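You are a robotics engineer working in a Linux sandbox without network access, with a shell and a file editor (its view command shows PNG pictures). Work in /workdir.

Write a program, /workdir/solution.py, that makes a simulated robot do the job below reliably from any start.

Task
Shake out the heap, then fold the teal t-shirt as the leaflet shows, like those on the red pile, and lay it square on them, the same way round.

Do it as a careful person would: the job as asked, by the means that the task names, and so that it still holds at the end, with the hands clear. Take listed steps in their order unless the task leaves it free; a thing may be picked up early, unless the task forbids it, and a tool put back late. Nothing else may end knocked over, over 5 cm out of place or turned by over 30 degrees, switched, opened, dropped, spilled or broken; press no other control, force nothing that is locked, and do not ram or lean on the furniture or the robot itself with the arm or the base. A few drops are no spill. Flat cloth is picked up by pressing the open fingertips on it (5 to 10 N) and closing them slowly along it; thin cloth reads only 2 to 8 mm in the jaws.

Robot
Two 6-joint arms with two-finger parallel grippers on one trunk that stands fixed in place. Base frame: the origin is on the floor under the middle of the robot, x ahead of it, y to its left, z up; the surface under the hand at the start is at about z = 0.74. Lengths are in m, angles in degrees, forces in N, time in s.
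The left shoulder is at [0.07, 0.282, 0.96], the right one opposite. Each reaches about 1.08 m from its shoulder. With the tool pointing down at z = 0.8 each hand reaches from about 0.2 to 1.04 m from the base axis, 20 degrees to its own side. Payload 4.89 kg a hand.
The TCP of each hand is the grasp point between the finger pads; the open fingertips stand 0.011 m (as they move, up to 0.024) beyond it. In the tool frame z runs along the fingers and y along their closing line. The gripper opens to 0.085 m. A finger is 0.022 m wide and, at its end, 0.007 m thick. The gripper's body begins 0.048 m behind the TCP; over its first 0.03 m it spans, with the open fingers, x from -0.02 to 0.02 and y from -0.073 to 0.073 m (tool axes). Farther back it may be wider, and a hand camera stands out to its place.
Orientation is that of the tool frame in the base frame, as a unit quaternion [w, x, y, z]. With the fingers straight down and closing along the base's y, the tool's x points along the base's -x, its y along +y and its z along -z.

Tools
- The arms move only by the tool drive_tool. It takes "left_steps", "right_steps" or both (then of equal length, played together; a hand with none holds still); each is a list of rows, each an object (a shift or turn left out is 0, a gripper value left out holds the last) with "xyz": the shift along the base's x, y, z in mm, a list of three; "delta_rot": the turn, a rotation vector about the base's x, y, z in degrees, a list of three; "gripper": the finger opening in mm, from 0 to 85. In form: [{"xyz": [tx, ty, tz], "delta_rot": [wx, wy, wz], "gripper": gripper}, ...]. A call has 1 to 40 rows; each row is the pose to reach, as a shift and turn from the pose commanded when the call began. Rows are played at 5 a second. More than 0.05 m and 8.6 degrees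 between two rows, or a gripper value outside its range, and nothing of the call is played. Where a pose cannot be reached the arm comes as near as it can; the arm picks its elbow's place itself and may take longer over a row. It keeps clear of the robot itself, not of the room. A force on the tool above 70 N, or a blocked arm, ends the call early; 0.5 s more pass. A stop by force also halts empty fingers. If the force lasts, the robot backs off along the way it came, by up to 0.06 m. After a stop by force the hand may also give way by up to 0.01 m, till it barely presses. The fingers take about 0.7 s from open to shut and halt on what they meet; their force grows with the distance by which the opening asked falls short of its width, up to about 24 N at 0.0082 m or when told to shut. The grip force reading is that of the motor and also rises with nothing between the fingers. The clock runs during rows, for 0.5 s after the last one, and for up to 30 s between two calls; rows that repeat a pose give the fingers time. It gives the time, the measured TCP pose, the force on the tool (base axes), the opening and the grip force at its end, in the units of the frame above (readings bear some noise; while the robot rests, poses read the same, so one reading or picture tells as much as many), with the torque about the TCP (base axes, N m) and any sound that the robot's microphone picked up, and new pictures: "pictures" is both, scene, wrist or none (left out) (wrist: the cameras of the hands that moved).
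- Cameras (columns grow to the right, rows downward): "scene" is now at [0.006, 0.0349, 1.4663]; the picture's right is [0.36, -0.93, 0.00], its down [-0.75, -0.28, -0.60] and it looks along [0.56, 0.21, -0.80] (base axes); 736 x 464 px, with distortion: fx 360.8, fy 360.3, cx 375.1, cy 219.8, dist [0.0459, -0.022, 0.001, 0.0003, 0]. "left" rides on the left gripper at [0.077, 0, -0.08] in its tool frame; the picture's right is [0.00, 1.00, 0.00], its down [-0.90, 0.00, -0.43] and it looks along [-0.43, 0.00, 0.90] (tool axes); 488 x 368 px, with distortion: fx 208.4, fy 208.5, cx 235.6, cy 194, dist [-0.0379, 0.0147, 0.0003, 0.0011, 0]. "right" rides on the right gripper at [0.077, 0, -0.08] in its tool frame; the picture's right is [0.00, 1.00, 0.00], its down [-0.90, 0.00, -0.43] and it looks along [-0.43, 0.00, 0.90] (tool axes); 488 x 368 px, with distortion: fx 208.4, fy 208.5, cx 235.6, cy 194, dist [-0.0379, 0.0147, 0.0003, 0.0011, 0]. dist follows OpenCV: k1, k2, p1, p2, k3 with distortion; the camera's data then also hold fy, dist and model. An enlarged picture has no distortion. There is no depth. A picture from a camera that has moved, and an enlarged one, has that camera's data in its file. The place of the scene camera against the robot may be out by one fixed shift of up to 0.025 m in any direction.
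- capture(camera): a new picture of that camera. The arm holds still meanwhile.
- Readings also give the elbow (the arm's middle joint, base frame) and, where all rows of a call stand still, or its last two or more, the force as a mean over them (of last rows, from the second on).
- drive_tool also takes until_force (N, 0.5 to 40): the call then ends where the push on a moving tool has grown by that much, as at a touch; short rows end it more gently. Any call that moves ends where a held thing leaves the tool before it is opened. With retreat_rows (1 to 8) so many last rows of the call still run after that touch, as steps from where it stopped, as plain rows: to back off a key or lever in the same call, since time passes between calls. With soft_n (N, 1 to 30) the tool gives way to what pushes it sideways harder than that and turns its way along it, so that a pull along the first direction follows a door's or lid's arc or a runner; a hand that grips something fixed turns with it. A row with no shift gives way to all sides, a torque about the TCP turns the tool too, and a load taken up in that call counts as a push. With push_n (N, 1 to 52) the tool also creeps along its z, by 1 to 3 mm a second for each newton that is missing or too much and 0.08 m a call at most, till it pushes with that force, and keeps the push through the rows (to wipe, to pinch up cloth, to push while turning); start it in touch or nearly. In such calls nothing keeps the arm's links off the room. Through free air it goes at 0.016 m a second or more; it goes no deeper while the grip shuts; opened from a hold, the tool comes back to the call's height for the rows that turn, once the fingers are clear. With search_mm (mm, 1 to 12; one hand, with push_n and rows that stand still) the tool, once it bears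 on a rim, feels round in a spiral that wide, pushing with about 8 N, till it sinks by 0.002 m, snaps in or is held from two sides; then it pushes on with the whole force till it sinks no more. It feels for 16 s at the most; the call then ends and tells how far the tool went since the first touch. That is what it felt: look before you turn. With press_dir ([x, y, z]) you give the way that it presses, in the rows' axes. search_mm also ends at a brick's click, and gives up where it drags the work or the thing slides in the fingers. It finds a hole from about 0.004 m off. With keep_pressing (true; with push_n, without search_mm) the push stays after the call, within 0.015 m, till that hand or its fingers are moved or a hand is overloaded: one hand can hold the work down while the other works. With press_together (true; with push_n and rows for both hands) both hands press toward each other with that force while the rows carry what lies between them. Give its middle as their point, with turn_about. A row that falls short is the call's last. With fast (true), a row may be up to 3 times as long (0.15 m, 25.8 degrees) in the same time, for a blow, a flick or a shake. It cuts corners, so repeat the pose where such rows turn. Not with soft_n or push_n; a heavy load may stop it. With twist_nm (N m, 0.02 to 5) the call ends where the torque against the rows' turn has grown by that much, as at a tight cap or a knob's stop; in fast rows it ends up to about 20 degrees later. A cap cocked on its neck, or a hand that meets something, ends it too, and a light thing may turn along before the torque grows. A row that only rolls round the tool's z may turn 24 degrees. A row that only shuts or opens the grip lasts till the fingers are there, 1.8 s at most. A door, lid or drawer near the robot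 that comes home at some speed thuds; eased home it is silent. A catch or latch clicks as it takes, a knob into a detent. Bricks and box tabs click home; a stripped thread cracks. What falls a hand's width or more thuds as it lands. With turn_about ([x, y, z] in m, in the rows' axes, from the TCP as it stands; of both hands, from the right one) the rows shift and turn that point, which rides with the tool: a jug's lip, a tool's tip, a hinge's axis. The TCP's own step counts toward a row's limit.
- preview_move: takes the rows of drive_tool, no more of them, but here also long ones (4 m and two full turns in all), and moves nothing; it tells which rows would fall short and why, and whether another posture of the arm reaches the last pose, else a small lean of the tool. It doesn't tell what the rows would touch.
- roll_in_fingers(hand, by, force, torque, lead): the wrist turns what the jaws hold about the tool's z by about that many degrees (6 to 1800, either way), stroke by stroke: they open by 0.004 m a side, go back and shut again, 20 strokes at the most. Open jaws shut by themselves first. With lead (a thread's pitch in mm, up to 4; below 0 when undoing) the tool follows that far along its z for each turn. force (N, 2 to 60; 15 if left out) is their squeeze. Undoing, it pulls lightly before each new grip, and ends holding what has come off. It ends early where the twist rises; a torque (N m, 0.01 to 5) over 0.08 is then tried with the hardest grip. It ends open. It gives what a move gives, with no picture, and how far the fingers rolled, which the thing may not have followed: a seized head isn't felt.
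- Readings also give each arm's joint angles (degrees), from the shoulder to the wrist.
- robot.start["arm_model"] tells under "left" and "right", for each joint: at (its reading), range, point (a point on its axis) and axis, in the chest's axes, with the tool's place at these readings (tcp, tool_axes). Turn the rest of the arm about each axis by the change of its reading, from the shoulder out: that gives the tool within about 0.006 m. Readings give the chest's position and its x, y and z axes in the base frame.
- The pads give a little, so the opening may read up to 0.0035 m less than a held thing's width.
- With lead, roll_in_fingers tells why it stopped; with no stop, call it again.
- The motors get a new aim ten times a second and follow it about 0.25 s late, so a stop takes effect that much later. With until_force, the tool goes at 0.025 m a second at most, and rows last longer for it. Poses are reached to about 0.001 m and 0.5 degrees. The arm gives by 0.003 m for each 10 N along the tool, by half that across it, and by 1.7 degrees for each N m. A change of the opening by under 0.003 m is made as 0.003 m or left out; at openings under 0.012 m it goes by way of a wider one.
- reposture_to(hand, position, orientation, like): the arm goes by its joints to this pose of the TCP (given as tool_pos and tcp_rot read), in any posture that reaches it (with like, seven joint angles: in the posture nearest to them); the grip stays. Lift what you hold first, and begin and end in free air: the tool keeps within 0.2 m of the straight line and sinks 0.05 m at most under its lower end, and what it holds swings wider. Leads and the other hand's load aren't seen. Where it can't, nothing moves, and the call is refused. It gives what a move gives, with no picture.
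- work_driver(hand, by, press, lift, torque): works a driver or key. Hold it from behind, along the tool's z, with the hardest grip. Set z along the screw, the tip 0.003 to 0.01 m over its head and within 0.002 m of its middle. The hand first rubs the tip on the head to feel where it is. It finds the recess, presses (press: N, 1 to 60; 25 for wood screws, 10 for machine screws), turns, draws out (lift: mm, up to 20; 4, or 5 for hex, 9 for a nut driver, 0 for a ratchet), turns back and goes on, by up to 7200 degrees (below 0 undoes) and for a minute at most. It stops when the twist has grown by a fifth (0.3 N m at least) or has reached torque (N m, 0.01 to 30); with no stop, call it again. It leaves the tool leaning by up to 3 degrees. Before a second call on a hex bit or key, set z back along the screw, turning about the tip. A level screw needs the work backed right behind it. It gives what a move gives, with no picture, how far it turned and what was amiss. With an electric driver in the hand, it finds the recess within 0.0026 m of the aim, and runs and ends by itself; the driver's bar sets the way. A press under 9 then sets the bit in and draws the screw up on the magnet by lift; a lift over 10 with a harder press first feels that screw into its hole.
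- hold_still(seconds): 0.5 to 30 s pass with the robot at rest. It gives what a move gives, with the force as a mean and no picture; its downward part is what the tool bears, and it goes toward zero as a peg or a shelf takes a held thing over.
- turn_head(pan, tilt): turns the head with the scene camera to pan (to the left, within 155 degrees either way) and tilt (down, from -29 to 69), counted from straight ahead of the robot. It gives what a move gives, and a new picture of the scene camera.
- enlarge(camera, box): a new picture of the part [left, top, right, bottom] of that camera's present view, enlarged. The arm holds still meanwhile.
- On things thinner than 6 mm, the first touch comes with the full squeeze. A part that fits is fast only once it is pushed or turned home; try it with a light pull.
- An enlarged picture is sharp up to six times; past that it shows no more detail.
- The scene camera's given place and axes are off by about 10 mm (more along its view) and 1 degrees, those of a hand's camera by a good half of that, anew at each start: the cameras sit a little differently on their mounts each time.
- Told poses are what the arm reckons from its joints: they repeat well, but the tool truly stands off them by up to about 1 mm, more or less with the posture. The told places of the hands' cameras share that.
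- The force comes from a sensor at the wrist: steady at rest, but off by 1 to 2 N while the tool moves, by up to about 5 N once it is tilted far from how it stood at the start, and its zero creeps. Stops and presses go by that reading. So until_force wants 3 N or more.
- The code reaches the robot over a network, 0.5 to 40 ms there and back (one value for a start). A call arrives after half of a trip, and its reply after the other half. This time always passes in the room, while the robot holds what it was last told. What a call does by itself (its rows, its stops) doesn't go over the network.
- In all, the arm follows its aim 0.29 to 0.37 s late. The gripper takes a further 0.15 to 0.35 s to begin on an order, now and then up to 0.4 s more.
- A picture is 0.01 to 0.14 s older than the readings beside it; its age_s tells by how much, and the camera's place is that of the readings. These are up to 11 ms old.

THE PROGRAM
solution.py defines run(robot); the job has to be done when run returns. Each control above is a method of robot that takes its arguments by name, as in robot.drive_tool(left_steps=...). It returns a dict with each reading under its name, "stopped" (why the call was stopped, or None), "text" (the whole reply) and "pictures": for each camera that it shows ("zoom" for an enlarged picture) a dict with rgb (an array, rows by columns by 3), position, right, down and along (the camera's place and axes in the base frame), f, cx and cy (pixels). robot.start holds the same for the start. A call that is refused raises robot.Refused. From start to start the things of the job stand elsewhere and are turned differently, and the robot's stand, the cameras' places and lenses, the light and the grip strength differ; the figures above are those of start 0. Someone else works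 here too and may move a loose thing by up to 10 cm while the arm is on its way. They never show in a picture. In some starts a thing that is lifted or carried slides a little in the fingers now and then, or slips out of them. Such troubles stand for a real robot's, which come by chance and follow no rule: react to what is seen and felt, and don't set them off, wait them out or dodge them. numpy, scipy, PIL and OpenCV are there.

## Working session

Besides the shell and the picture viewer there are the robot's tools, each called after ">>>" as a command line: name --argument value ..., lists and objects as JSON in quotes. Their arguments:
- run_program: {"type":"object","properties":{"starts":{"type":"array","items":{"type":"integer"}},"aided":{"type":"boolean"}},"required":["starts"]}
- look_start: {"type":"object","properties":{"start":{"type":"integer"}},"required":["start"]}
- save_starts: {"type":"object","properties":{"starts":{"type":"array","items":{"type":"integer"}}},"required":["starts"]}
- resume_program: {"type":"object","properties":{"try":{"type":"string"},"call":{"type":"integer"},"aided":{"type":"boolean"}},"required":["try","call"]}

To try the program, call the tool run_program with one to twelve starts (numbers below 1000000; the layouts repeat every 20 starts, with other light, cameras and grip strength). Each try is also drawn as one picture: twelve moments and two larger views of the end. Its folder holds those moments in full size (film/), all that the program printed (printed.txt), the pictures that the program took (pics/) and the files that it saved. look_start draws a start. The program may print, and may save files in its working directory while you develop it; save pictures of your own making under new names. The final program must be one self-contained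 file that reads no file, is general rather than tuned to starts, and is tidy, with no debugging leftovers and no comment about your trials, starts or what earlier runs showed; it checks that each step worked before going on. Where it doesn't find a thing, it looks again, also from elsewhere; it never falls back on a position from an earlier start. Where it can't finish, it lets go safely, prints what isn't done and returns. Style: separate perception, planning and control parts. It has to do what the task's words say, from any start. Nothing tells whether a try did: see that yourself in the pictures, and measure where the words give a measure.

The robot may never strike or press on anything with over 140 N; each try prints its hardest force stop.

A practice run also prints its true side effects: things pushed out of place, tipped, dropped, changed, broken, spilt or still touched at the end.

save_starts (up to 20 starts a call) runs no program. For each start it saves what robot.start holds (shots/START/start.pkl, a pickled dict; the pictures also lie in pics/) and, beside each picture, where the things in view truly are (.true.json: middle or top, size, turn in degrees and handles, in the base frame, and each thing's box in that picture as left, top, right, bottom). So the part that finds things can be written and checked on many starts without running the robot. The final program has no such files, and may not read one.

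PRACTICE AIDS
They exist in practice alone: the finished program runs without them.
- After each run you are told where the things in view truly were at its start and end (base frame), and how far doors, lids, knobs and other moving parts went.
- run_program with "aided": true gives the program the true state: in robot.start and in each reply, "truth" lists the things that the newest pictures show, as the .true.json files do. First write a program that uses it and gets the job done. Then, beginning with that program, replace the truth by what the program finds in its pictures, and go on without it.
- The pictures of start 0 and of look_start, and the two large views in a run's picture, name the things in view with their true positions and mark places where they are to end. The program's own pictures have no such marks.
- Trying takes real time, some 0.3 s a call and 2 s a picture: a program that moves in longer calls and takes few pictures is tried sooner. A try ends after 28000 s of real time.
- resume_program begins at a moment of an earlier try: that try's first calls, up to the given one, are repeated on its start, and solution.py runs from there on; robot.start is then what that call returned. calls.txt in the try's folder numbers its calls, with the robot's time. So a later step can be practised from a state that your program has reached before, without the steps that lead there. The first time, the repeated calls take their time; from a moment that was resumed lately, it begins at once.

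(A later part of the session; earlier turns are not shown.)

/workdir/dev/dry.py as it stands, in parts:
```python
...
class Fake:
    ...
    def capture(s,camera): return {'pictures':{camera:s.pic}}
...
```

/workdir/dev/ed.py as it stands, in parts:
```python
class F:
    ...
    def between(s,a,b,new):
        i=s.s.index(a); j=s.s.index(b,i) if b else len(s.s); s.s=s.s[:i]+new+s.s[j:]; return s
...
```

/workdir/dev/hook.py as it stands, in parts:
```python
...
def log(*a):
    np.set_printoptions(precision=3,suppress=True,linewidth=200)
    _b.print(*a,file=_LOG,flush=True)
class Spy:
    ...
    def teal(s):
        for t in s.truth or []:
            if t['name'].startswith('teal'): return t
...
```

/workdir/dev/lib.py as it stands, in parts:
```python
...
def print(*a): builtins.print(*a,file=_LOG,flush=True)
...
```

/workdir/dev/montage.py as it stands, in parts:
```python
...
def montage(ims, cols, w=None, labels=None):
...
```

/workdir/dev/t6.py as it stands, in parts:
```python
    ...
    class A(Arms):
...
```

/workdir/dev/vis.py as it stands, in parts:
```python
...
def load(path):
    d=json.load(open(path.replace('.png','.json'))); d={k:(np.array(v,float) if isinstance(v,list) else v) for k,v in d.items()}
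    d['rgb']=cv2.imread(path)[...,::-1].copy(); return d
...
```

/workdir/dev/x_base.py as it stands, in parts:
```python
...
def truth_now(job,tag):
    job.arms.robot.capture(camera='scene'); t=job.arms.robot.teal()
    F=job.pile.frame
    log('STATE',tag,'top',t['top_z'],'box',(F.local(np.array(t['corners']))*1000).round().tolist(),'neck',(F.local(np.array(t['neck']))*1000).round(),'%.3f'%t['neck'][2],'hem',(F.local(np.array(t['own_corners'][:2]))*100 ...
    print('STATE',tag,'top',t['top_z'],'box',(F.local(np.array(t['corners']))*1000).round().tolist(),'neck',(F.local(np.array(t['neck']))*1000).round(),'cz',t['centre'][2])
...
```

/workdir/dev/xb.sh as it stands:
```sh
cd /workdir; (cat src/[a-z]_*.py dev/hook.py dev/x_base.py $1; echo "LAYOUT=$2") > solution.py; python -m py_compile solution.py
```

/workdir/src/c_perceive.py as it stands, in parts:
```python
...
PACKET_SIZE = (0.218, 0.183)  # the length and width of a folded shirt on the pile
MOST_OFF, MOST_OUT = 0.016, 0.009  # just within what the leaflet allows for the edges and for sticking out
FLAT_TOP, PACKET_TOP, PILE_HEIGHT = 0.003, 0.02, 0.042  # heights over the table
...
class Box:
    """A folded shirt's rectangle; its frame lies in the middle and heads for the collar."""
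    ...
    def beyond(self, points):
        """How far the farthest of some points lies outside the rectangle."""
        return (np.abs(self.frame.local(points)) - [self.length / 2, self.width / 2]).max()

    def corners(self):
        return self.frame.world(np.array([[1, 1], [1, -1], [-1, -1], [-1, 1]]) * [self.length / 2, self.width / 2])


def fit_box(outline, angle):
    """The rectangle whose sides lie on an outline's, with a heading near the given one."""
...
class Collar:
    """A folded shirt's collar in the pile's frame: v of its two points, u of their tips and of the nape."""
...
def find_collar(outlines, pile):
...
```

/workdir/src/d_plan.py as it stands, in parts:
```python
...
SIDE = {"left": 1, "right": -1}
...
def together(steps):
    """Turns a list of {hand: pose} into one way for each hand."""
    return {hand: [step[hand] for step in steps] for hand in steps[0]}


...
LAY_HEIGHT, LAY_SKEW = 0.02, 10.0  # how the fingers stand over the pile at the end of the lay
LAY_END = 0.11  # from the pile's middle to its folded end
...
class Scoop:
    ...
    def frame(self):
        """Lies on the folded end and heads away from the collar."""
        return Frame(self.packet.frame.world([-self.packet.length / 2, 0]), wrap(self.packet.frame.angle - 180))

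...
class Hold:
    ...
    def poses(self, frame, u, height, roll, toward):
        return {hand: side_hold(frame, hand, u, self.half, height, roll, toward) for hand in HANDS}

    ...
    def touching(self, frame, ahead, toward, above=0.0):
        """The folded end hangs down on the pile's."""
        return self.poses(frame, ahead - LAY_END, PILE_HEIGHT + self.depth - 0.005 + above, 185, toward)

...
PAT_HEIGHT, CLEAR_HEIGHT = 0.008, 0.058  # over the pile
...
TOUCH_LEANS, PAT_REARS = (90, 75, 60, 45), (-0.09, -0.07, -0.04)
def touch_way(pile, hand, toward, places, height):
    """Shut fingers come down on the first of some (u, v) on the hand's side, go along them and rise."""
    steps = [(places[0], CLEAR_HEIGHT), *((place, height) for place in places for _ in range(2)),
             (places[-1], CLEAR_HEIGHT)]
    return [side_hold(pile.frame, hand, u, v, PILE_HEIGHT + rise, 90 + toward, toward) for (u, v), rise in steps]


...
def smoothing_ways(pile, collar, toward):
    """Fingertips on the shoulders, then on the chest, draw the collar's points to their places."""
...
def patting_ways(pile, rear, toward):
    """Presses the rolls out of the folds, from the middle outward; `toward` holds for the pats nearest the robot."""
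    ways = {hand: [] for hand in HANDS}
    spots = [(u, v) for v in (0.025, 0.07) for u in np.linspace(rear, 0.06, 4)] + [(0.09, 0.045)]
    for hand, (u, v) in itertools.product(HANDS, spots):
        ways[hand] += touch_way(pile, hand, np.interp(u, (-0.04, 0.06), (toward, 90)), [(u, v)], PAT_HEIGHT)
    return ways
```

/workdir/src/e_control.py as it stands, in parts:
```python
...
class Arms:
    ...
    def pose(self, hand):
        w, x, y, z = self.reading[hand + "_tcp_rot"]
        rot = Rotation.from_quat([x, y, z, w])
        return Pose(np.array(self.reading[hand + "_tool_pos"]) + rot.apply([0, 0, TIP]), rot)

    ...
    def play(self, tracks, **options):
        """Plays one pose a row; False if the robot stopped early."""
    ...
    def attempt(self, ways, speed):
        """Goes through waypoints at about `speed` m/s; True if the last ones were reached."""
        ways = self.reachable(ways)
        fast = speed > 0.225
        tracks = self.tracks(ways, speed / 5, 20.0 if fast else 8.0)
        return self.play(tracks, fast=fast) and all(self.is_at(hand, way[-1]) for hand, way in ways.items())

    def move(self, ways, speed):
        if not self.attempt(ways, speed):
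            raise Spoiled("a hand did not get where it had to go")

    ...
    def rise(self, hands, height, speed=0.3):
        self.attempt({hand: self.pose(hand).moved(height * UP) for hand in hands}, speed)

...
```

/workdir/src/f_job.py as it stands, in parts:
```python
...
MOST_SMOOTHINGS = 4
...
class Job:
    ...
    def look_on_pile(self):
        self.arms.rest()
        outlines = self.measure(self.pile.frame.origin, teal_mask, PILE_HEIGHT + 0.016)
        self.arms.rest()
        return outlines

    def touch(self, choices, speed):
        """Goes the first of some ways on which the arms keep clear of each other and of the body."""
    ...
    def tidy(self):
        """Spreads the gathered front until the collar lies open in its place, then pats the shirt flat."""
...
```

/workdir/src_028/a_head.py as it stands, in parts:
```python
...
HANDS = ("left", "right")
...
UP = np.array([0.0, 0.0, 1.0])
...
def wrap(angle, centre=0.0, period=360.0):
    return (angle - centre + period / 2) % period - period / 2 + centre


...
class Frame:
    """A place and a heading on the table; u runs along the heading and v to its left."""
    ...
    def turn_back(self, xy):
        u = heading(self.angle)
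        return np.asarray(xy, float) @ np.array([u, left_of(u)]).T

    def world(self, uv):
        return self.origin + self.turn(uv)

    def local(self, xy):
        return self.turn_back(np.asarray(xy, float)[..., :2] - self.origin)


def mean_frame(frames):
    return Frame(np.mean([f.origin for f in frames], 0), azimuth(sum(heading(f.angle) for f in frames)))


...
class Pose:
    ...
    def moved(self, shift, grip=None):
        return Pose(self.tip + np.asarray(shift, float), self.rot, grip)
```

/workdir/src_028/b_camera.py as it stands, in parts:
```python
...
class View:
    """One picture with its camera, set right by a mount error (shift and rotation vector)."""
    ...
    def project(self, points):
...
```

View /workdir/v/a.png

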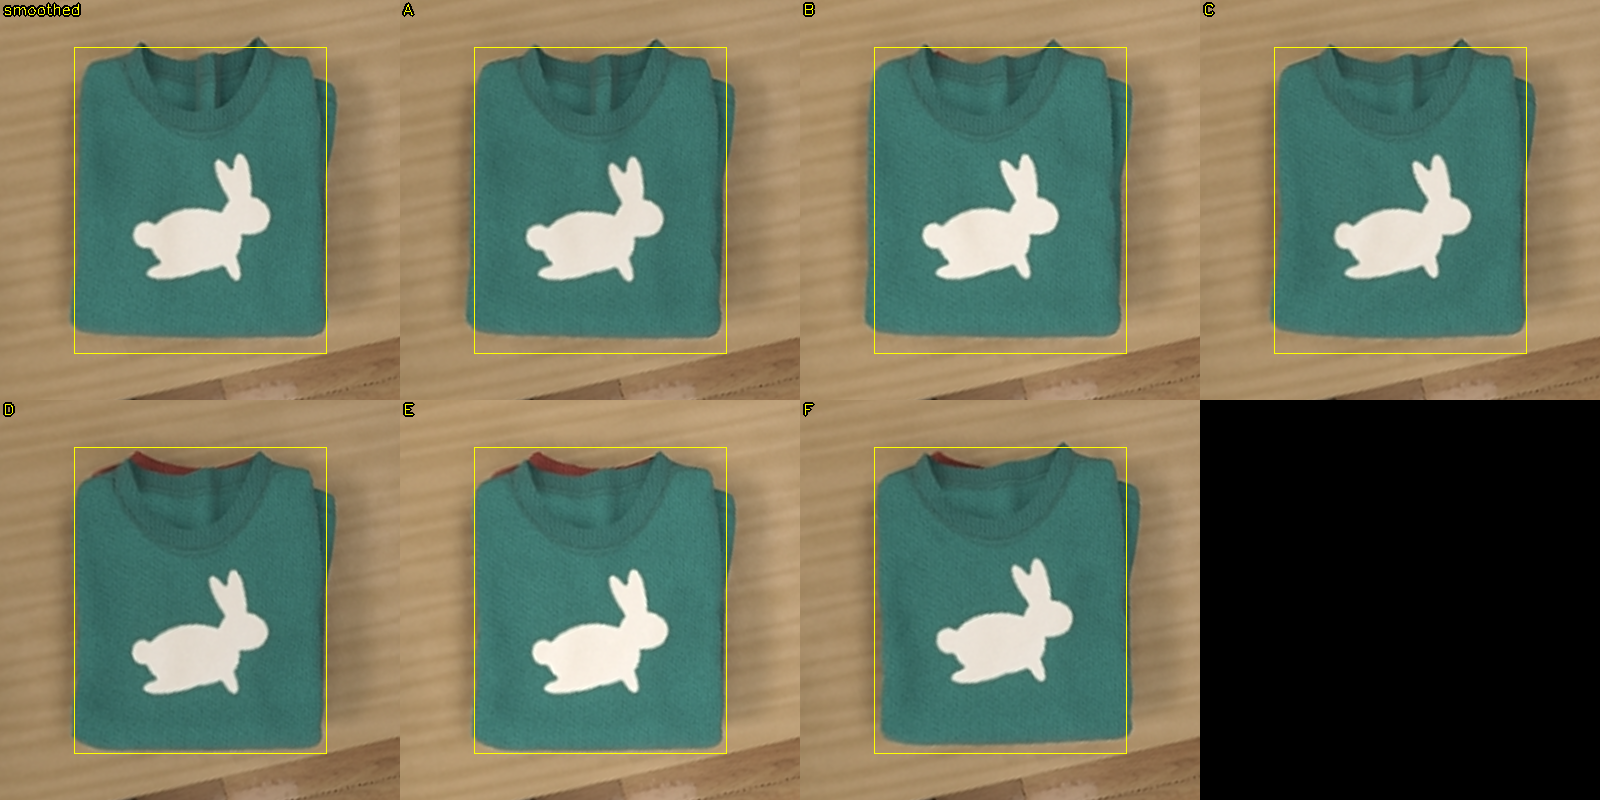

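```bash
cd /workdir; python - <<'E'
import sys,glob,cv2,numpy as np
sys.path.insert(0,'dev'); from montage import montage; from vis import load
exec(''.join(open(f).read() for f in sorted(glob.glob('src/[a-d]_*.py'))))
pile=Box(Frame(np.array([.461,-.497]),-13),.229,.189)
fs=sorted(glob.glob('runs/031_start1001/pics/*_right.png')); f0=sorted(glob.glob('runs/023_start1001/pics/*_right.png')); print(f0)
ims=[]
for f in (f0[2],fs[-5],fs[-3],fs[-1]):
    v=View(load(f)); uv=np.stack(np.meshgrid(np.linspace(.135,.055,240),np.linspace(.12,-.12,720),indexing='ij'),-1); px=v.project(np.dstack([pile.frame.world(uv),np.full((240,720),.775)])).astype(np.float32)
    im=cv2.remap(v.rgb,px[...,0],px[...,1],cv2.INTER_CUBIC)[...,::-1].copy()
    for y in range(15,240,30): im[y,::4]=(0,255,255)
    for x in range(0,720,60): im[::4,x]=(0,255,255)
    ims.append(im); print(v.position)
cv2.imwrite('v/a.png',montage(ims,2,720,['before']+list('DEF')))
E
```

```text
['runs/023_start1001/pics/000_right.png', 'runs/023_start1001/pics/069_right.png', 'runs/023_start1001/pics/071_right.png', 'runs/023_start1001/pics/098_right.png', 'runs/023_start1001/pics/101_right.png', 'runs/023_start1001/pics/108_right.png', 'runs/023_start1001/pics/110_right.png', 'runs/023_start1001/pics/118_right.png', 'runs/023_start1001/pics/121_right.png', 'runs/023_start1001/pics/128_right.png', 'runs/023_start1001/pics/130_right.png']
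[ 0.461  -0.4966  1.1304]
[ 0.4613 -0.4971  1.1301]
[ 0.4606 -0.4954  1.1299]
[ 0.4607 -0.4961  1.1297]
```

View /workdir/v/a.png

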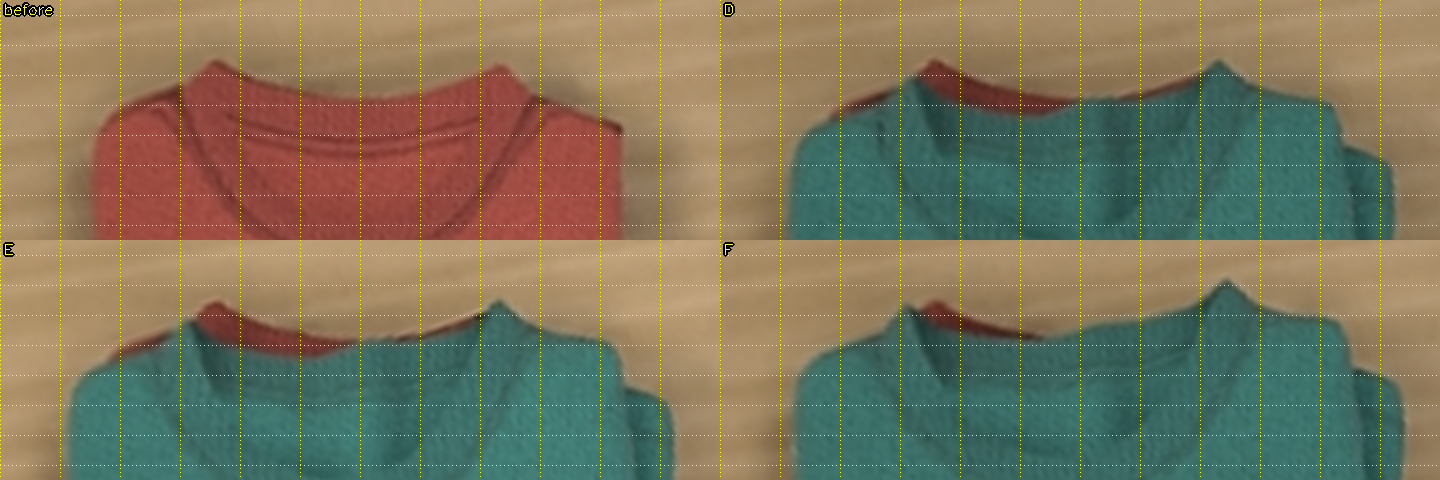

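```bash
cd /workdir; cp -r src src_030; python - <<'E'
import sys; sys.path.insert(0,'dev'); from ed import F
with F('c') as f:
    f.sub('''def collar_heading(outline):''','''def mean_box(boxes):
    return Box(mean_frame([box.frame for box in boxes]), *np.mean([(box.length, box.width) for box in boxes], 0))


def collar_heading(outline):''')
    f.between('    corners = np.mean([box.corners() for box in boxes], 0)','    bare = sum(','''    packet = mean_box(boxes)
    out = np.mean([box.beyond(outline) for box, outline in zip(boxes, outlines)])
    off = np.abs(pile.frame.turn_back(packet.corners() - pile.corners())).max()
''')
    f.sub('np.abs(size - PACKET_SIZE).max() > MOST_OFF - 0.002','max(abs(packet.length - pile.length),\n                                            abs(packet.width - pile.width)) > MOST_OFF - 0.002')
with F('d') as f:
    f.between('LAY_END = 0.11','def turning_angle','''LAY_END, LAY_START = 0.11, 0.095  # from the pile's middle back to its folded end, and to the hands' first place
# How far ahead of its place the packet is laid, and where the wrists lean; the best first.
LAY_CHOICES = list(itertools.product((0.0, 0.01, 0.025, 0.045), (75, 65, 55, 45)))
BODY_MARGIN = 0.018  # the room that work on the pile must leave toward the robot's own body


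''')
    f.between('    def touching(self, frame, ahead','# ---------------------------------------------------------------- planning: tidying','''    def touching(self, frame, toward, above=0.0):
        """The folded end hangs down on the pile's."""
        return self.poses(frame, -LAY_START, PILE_HEIGHT + self.depth - 0.005 + above, 185, toward)

    def carry_and_lay(self, pile, ahead, toward):
        """The way to over the pile, and the way on which the packet rolls down toward the pile's collar."""
        place = Frame(pile.world([ahead, 0]), pile.angle)
        beside = Frame(place.origin + [0.12, 0.16], pile.angle)
        end = self.depth - LAY_END
        steps = [(0.027 - LAY_START, PILE_HEIGHT + self.depth - 0.025, 180, toward + 3),
                 (end - 0.022, PILE_HEIGHT + LAY_HEIGHT + 0.025, 180 - LAY_SKEW, 90 - LAY_SKEW),
                 (end, PILE_HEIGHT + LAY_HEIGHT, 180 - LAY_SKEW, 90 - LAY_SKEW)]
        return (together([self.touching(frame, toward, 0.02) for frame in (beside, place)]),
                together([self.touching(place, toward), *(self.poses(place, *step) for step in steps)]))


''')
    f.sub('''def needs_smoothing(collar):''','''def spread_box(packet):
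    """The rectangle that a packet will fill once its gathered front is drawn out."""
    length = max(packet.length, LEAST_LENGTH)
    return Box(Frame(packet.frame.world([(length - packet.length) / 2, 0]), packet.frame.angle), length, packet.width)


def needs_pushing(pile, packet):
    packet = spread_box(packet)
    return np.abs(pile.frame.turn_back(replace(packet, frame=pile.frame).corners() - packet.corners())).max() > 0.007


def pushing_ways(pile, packet, toward):
    """Presses on both sides of the packet and slides it, as a whole, into line with the pile."""
    ways = {}
    for hand, side in SIDE.items():
        goal = np.array([0.0, side * PUSH_V])
        start = pile.frame.local(spread_box(packet).frame.world(goal))
        end = goal + PUSH_PLAY * np.clip((goal - start) / 0.003, -1, 1)
        ways[hand] = touch_way(pile, hand, toward, [start * [1, side], end * [1, side]], PUSH_HEIGHT)
    return ways


def needs_smoothing(collar):''')
    f.sub('''PAT_HEIGHT, CLEAR_HEIGHT = 0.008, 0.058  # over the pile
''','''PAT_HEIGHT, PUSH_HEIGHT, CLEAR_HEIGHT = 0.008, 0.009, 0.058  # over the pile
PUSH_V, PUSH_PLAY = 0.062, 0.005  # where the fingers press, and how far they go before the packet follows
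LEAST_LENGTH = 0.212  # of a smooth packet on the pile
''')
with F('f') as f:
    f.sub('MOST_SMOOTHINGS = 4\n','MOST_SMOOTHINGS, MOST_PUSHES = 4, 5\n')
    f.sub('''        self.tidy()
        self.inspect()
''','''        self.inspect(self.tidy())
''')
    f.between('    def tidy(self):','        found = " and "','''    def tidy(self):
        """Pushes the shirt into line, draws its collar open and pats it flat; gives its last outlines."""
        pushes, smoothings, patted = 0, 0, False
        while True:
            outlines = self.look_on_pile()
            packet = mean_box([fit_box(outline, self.pile.frame.angle) for outline in outlines])
            collar = find_collar(outlines, self.pile)
            if pushes < MOST_PUSHES and needs_pushing(self.pile, packet):
                pushes += 1
                self.touch([pushing_ways(self.pile, packet, toward) for toward in TOUCH_LEANS], 0.06)
            elif patted:
                return outlines
            elif smoothings < MOST_SMOOTHINGS and needs_smoothing(collar):
                smoothings += 1
                self.touch([smoothing_ways(self.pile, collar, toward) for toward in TOUCH_LEANS], 0.12)
            else:
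                patted = True
                self.touch([patting_ways(self.pile, *choice) for choice in itertools.product(PAT_REARS, TOUCH_LEANS)],
                           0.22)

    def inspect(self, outlines):
        """A shirt with a flaw is shaken out and folded anew; the last time, it is left as it lies."""
        self.turns += 1
''')
    f.sub('''                return self.arms.attempt(approach, 0.4) and self.arms.attempt(ways, speed)
        return False
''','''                if self.arms.attempt(approach, 0.4):
                    self.arms.attempt(ways, speed)
                return
''')
E
cat > dev/x5.py <<'E'
def pts(job):
    o = job.look_on_pile(); b=mean_box([fit_box(x,job.pile.frame.angle) for x in o])
    c=job.pile.frame.turn_back(b.corners()-job.pile.corners())
    print('  mid',(job.pile.frame.local(b.frame.origin)*1000).round(),'ang %.1f'%wrap(b.frame.angle-job.pile.frame.angle),'off %.0f'%(np.abs(c).max()*1000),'size %.0fx%.0f'%(b.length*1000,b.width*1000),'collar',(np.array(list(vars(find_collar(o,job.pile)).values()))*1000).round(),needs_pushing(job.pile,b)); return b
def push(job,b,shift,turn):
    P=Box(Frame(job.pile.frame.world(shift),job.pile.frame.angle+turn),*PACKET_SIZE)
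    print('push to',shift,turn); job.touch([pushing_ways(P,b,90)],0.06); return pts(job)
def experiment(job):
    b=pts(job)
    b=push(job,b,[0.010,0.012],-7)
    b=push(job,b,[0,0],0)
    b=push(job,b,[0,0],0)
    c=find_collar(job.look_on_pile(),job.pile); job.touch([smoothing_ways(job.pile,c,90)],0.12); b=pts(job)
    b=push(job,b,[-0.008,-0.015],6)
    b=push(job,b,[0,0],0)
    b=push(job,b,[0,0],0)
    truth_now(job,'end')
E
sh dev/xb.sh dev/x5.py 1; awk 'length>120' src/*.py
```

```text
(no output)
```

>>> resume_program --try "023_start1001" --call 77 --aided true

```text
start 1001: the program ran to its end; ended at 267 s after 76 calls; force stops 0; side effects: none; picture: runs/032_start1001/film.png
truly, at the start (base frame, m): teal t-shirt middle [0.553, -0.088, 0.742], its own corners (two of the hem, then the upper outer ends) [[0.322, -0.255, 0.742], [0.321, 0.078, 0.742], [0.667, 0.165, 0.743], [0.669, -0.34, 0.743]], the middle of its top edge [0.756, -0.087, 0.742], 100% lying open; folded red t-shirt middle [0.461, -0.497, 0.771], turned -103.0 degrees; folded red t-shirt middle [0.471, -0.498, 0.75], turned -106.0 degrees; t-shirt leaflet middle [0.868, -0.47, 0.873], turned -83.0 degrees
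truly, at the end (base frame, m): teal t-shirt middle [0.445, -0.497, 0.793], its own corners (two of the hem, then the upper outer ends) [[0.539, -0.483, 0.791], [0.541, -0.55, 0.789], [0.47, -0.448, 0.791], [0.462, -0.546, 0.798]], the middle of its top edge [0.556, -0.514, 0.785], 27% lying open
  mid [-7. -3.] ang -2.5 off 18 size 204x175 collar [  8. -48.  99.  77.] True
push to [0.01, 0.012] -7
  mid [ 2. -2.] ang -2.0 off 11 size 207x175 collar [ 13. -30. 110.  88.] True
push to [0, 0] 0
  mid [ 1. -1.] ang -1.8 off 8 size 208x176 collar [ 16. -30. 109.  85.] False
push to [0, 0] 0
  mid [ 0. -1.] ang -3.2 off 11 size 211x176 collar [ 17. -29. 109.  85.] True
  mid [-0.  2.] ang -0.5 off 6 size 207x180 collar [ 47. -46. 108.  91.] False
push to [-0.008, -0.015] 6
  mid [-5. -7.] ang 2.2 off 18 size 210x170 collar [ 48. -47. 106.  84.] True
push to [0, 0] 0
  mid [-5. -2.] ang 4.0 off 17 size 207x171 collar [ 52. -47. 106.  86.] True
push to [0, 0] 0
  mid [-4. -1.] ang 3.0 off 14 size 208x173 collar [ 53. -47. 107.  87.] False
STATE end top 0.815 box [[-100.0, -101.0], [81.0, -100.0], [72.0, 99.0], [-114.0, 84.0]] neck [96.  5.] cz 0.793
```

```bash
cd /workdir; cat > dev/x6.py <<'E'
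def pts(job):
    o = job.look_on_pile(); b=mean_box([fit_box(x,job.pile.frame.angle) for x in o])
    c=job.pile.frame.turn_back(b.corners()-job.pile.corners())
    job.arms.robot.capture(camera='scene'); t=job.arms.robot.teal(); tb=(job.pile.frame.local(np.array(t['corners']))*1000).round(); tb=tb[np.lexsort((tb[:,1],tb[:,0]>0))]
    print(' mid',(job.pile.frame.local(b.frame.origin)*1000).round(),'ang %.1f'%wrap(b.frame.angle-job.pile.frame.angle),'off %.0f'%(np.abs(c).max()*1000),'%.0fx%.0f'%(b.length*1000,b.width*1000),tb.astype(int).ravel().tolist()); return b
def push(job,b,shift,turn,us,force,play=0.004):
    G=Frame(job.pile.frame.world(shift),job.pile.frame.angle+turn); A=job.arms
    for u in us:
        ways={}
        for hand,side in SIDE.items():
            s=job.pile.frame.local(spread_box(b).frame.world([u,side*0.06])); g=job.pile.frame.local(G.world([u,side*0.06])); d=g-s; g=g+play*d/max(np.linalg.norm(d),0.004)
            ways[hand]=touch_way(job.pile,hand,90,[s*[1,side],g*[1,side]],0.011 if force else 0.006)
        A.move({h:[w[0].moved(0.04*UP,0),w[0]] for h,w in ways.items()},0.4)
        A.move({h:w[:2] for h,w in ways.items()},0.12)
        rows={h:[A.pose(h).moved(k*(w[3].tip-w[1].tip)) for k in (0,0,.2,.4,.6,.8,1,1)] for h,w in ways.items()}
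        A.play(rows,**(dict(push_n=force,press_dir=[0,0,-1]) if force else {}))
        log('F',[A.reading[h+'_ft_force'] for h in HANDS],[A.pose(h).tip[2] for h in HANDS])
        A.rise(HANDS,0.05,0.15)
    print('to',shift,turn,us,force,end=':'); return pts(job)
def experiment(job):
    for k,c in enumerate((Collar(.008,-.049,.099,.076),Collar(.022,-.027,.105,.086))): job.touch([smoothing_ways(job.pile,c,90)],0.12)
    b=pts(job); U=(-0.075,0.05)
    b=push(job,b,[0.008,0.012],-7,U,8)
    b=push(job,b,[0,0],0,U,8)
    b=push(job,b,[-0.008,-0.012],7,U,0)
    b=push(job,b,[0,0],0,U,0)
    b=push(job,b,[0,0],0,U,8)
E
sh dev/xb.sh dev/x6.py 1
```

```text
(no output)
```

>>> resume_program --try "023_start1001" --call 77 --aided true

```text
start 1001: the program ran to its end; ended at 277 s after 90 calls; force stops 0; side effects: none; picture: runs/033_start1001/film.png
truly, at the start (base frame, m): teal t-shirt middle [0.553, -0.088, 0.742], its own corners (two of the hem, then the upper outer ends) [[0.322, -0.255, 0.742], [0.321, 0.078, 0.742], [0.667, 0.165, 0.743], [0.669, -0.34, 0.743]], the middle of its top edge [0.756, -0.087, 0.742], 100% lying open; folded red t-shirt middle [0.461, -0.497, 0.771], turned -103.0 degrees; folded red t-shirt middle [0.471, -0.498, 0.75], turned -106.0 degrees; t-shirt leaflet middle [0.868, -0.47, 0.873], turned -83.0 degrees
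truly, at the end (base frame, m): teal t-shirt middle [0.443, -0.495, 0.793], its own corners (two of the hem, then the upper outer ends) [[0.523, -0.498, 0.79], [0.536, -0.552, 0.79], [0.472, -0.444, 0.798], [0.455, -0.551, 0.797]], the middle of its top edge [0.557, -0.518, 0.784], 27% lying open
 mid [-1. -1.] ang -1.5 off 8 208x179 [-105, -94, -107, 93, 79, -102, 95, 82]
to [0.008, 0.012] -7 (-0.075, 0.05) 8: mid [ 4. 10.] ang -6.5 off 23 205x182 [-108, -71, -93, 111, 77, -95, 104, 87]
to [0, 0] 0 (-0.075, 0.05) 8: mid [-1.  7.] ang -1.2 off 12 208x176 [-110, -77, -105, 99, 77, -95, 87, 93]
to [-0.008, -0.012] 7 (-0.075, 0.05) 0: mid [-9. -9.] ang 6.2 off 27 206x171 [-108, -98, -124, 69, 78, -102, 58, 83]
to [0, 0] 0 (-0.075, 0.05) 0: mid [-6. -3.] ang -0.2 off 11 209x173 [-111, -84, -114, 85, 74, -103, 72, 87]
to [0, 0] 0 (-0.075, 0.05) 8: mid [-5. -1.] ang -0.5 off 9 211x173 [-110, -84, -113, 85, 76, -103, 77, 89]
```

```bash
cd /workdir; ls; ls src dev; wc -l src/*.py; cat dev/build.sh; cat dev/var.py
```

```text
__pycache__
dev
final_023.py
pics
runs
shots
solution.py
src
src_009
src_012
src_015
src_017
src_019
src_020
src_021
src_023
src_028
src_030
src_old
start0
v
dev:
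all.py
build.sh
c1.py
c2.py
dry.py
dry2.py
e1.py
e2.py
e3.py
e4.py
e5.py
ed.py
exp1.py
exp_base.py
flow.py
hook.py
ik.py
last_dev_solution.py
lib.py
montage.py
p1.py
p2.py
pin.py
rep.py
s3.py
sheet.py
stereo.py
t1.py
t10.py
t11.py
t12.py
t13.py
t14.py
t15.py
t16.py
t17.py
t18.py
t2.py
t3.py
t4.py
t5.py
t6.py
t7.py
t8.py
t9.py
var.py
vis.py
wrap.py
x1.py
x2.py
x3.py
x4.py
x5.py
x6.py
x_base.py
xb.sh

src:
a_head.py
b_camera.py
c_perceive.py
d_plan.py
e_control.py
f_job.py
  109 src/a_head.py
  105 src/b_camera.py
  421 src/c_perceive.py
  531 src/d_plan.py
  168 src/e_control.py
  472 src/f_job.py
 1806 total
cd /workdir; cat src/[a-z]_*.py dev/hook.py dev/wrap.py dev/var.py > solution.py; python -m py_compile solution.py
COMMON=dict(ONCE=False,cap=480)
VAR={}
```

```bash
cd /workdir; cat src/a_*.py; cat src/b_*.py
```

```text
"""Shake out a teal t-shirt, fold it as the leaflet shows and lay it on the red pile."""
import contextlib
import itertools
import math
from dataclasses import dataclass, replace
from functools import cached_property

import cv2
import numpy as np
from scipy import ndimage, optimize, spatial
from scipy.spatial.transform import Rotation

HANDS = ("left", "right")
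TABLE_Z = 0.74
TIP = 0.024  # from the TCP to the ends of nearly shut fingers
UP = np.array([0.0, 0.0, 1.0])


class Trouble(Exception):
    """The job cannot go on; the text says why."""


class Spoiled(Trouble):
    """A step went wrong in a way that starting afresh can mend."""


# ---------------------------------------------------------------- geometry

def unit(v):
    v = np.asarray(v, float)
    return v / np.linalg.norm(v)


def azimuth(v):
    return math.degrees(math.atan2(v[1], v[0]))


def heading(angle):
    return np.array([math.cos(math.radians(angle)), math.sin(math.radians(angle))])


def left_of(v):
    return np.array([-v[1], v[0]])


def wrap(angle, centre=0.0, period=360.0):
    return (angle - centre + period / 2) % period - period / 2 + centre


def at_height(xy, z):
    return np.array([xy[0], xy[1], z], float)


def middle_of(points):
    return (points.min(0) + points.max(0)) / 2


def outside(outline, xy):
    """How far a point lies outside an outline; below zero within it."""
    if len(outline) < 3:
        return math.inf
    return -cv2.pointPolygonTest(outline.astype(np.float32), (float(xy[0]), float(xy[1])), True)


def attitude(yaw=0.0, lean=0.0, toward=0.0):
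    """Fingers down, turned by yaw, then the wrist leant by `lean` toward an azimuth."""
    tilt = Rotation.from_rotvec(math.radians(lean) * at_height(left_of(heading(toward)), 0))
    return tilt * Rotation.from_euler("z", yaw, degrees=True) * Rotation.from_quat([0, 1, 0, 0])


@dataclass(frozen=True)
class Frame:
    """A place and a heading on the table; u runs along the heading and v to its left."""
    origin: np.ndarray
    angle: float

    def turn(self, uv):
        u = heading(self.angle)
        return np.asarray(uv, float) @ np.array([u, left_of(u)])

    def turn_back(self, xy):
        u = heading(self.angle)
        return np.asarray(xy, float) @ np.array([u, left_of(u)]).T

    def world(self, uv):
        return self.origin + self.turn(uv)

    def local(self, xy):
        return self.turn_back(np.asarray(xy, float)[..., :2] - self.origin)


def mean_frame(frames):
    return Frame(np.mean([f.origin for f in frames], 0), azimuth(sum(heading(f.angle) for f in frames)))


@dataclass(frozen=True)
class Pose:
    """Where the fingertips are and how the tool stands; `grip` is an opening in mm or None."""
    tip: np.ndarray
    rot: Rotation
    grip: float = None

    @property
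    def tcp(self):
        return self.tip - self.rot.apply([0, 0, TIP])

    def moved(self, shift, grip=None):
        return Pose(self.tip + np.asarray(shift, float), self.rot, grip)


# ---------------------------------------------------------------- perception: cameras

class View:
    """One picture with its camera, set right by a mount error (shift and rotation vector)."""

    def __init__(self, picture, error=np.zeros(6)):
        self.picture = picture
        self.rgb = picture["rgb"]
        self.position = np.asarray(picture["position"], float) + error[:3]
        axes = np.array([picture[key] for key in ("right", "down", "along")], float)
        self.axes = Rotation.from_rotvec(error[3:]).apply(axes)
        self.focal = np.array([picture["f"], picture.get("fy", picture["f"])], float)
        self.centre = np.array([picture["cx"], picture["cy"]], float)
        self.dist = np.asarray(picture.get("dist", np.zeros(5)), float)

    def project(self, points):
        d = (np.asarray(points, float) - self.position) @ self.axes.T
        depth = np.maximum(d[..., 2], 1e-3)
        x, y = np.clip(d[..., 0] / depth, -1.6, 1.6), np.clip(d[..., 1] / depth, -1.6, 1.6)
        k1, k2, p1, p2, k3 = self.dist
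        r2 = x * x + y * y
        gain = 1 + r2 * (k1 + r2 * (k2 + r2 * k3))
        bent = np.stack([x * gain + 2 * p1 * x * y + p2 * (r2 + 2 * x * x),
                         y * gain + p1 * (r2 + 2 * y * y) + 2 * p2 * x * y], -1)
        return self.centre + self.focal * bent

    def rays(self, pixels):
        flat = ((np.asarray(pixels, float) - self.centre) / self.focal).reshape(-1, 1, 2)
        flat = cv2.undistortPoints(flat, np.eye(3), self.dist)[:, 0]
        return np.c_[flat, np.ones(len(flat))] @ self.axes

    def on_plane(self, pixels, z):
        rays = self.rays(pixels)
        return (self.position + rays * ((z - self.position[2]) / rays[:, 2:]))[:, :2]

    def sample(self, image, grid, height):
        """What an image of this view holds at a grid of points at a height over the table."""
        pixels = self.project(np.dstack([grid, np.full(grid.shape[:2], TABLE_Z + height)])).astype(np.float32)
        return cv2.remap(image.astype(np.float32), pixels[..., 0], pixels[..., 1], cv2.INTER_LINEAR,
                         borderMode=cv2.BORDER_REPLICATE)

    def box_around(self, points):
        pixels = self.project(points)
        size = np.array(self.rgb.shape[1::-1]) - 1
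        low = np.clip(pixels.min(0), 0, size - 24)
        high = np.clip(pixels.max(0), low + 24, size)
        return [int(v) for v in (*low, *high)]


def fingertip_corners(pose):
    """The corners of the end of two shut fingers."""
    return pose.tip + pose.rot.apply([[x, y, z] for x in (-0.011, 0.011)
                                      for y in (-0.0065, 0.0065) for z in (-0.008, 0)])


def tip_marks(pixels, along):
    """How far an outline reaches along a direction, and its middle across it."""
    across = pixels @ left_of(along)
    return np.array([(pixels @ along).max(), (across.min() + across.max()) / 2])


def find_fingertip(view, pose):
    """The direction of the shut black fingers in a picture and their tip's marks, or None."""
    tip, back = view.project([pose.tip, pose.tip - pose.rot.apply([0, 0, 0.01])])
    along, per_cm = unit(tip - back), np.linalg.norm(tip - back)
    rgb = cv2.GaussianBlur(view.rgb, (0, 0), 1.0).astype(float)
    bright, chroma = rgb.max(2), np.ptp(rgb, axis=2)
    dark = (bright < 0.58 * np.percentile(bright, 70)) & (chroma < 0.32 * bright + 6)
    dark = ndimage.binary_opening(ndimage.binary_closing(dark, iterations=2), iterations=2)
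    labels, count = ndimage.label(dark)
    if not count:
        return None
    pixels = np.argwhere(labels == 1 + np.argmax(np.bincount(labels.ravel())[1:]))[:, ::-1].astype(float)
    pixels = pixels[np.linalg.norm(pixels - tip, axis=1) < 7 * per_cm]
    if len(pixels) < per_cm ** 2:
        return None
    depth = (pixels @ along).max() - pixels @ along
    end = pixels[depth < np.ptp(view.project(fingertip_corners(pose)) @ along)]
    width = np.ptp(end @ left_of(along))
    expected = np.ptp(view.project(fingertip_corners(pose)) @ left_of(along))
    return (along, tip_marks(end, along)) if 0.7 < width / expected < 1.35 else None


def fit_mount_error(sightings):
    """The camera error that explains (picture, pose, direction, marks) of fingertips."""
    def misses(error, chosen):
        out = []
        for picture, pose, along, marks in chosen:
            view = View(picture, error)
            per_mm = view.focal[0] * 0.001 / np.linalg.norm(pose.tip - view.position)
            out.append((tip_marks(view.project(fingertip_corners(pose)), along) - marks) / per_mm)
        return np.ravel(out)

    def solve(chosen):
        return optimize.least_squares(
            lambda error: np.r_[error[:3] / 0.02, error[3:] / math.radians(1.0), misses(error, chosen)],
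            np.zeros(6), x_scale=0.01)

    best = solve(sightings)
    while len(sightings) > 3 and np.abs(misses(best.x, sightings)).max() > 1.5:
        subsets = [sightings[:k] + sightings[k + 1:] for k in range(len(sightings))]
        best, sightings = min(((solve(subset), subset) for subset in subsets), key=lambda found: found[0].cost)
    return best.x
```

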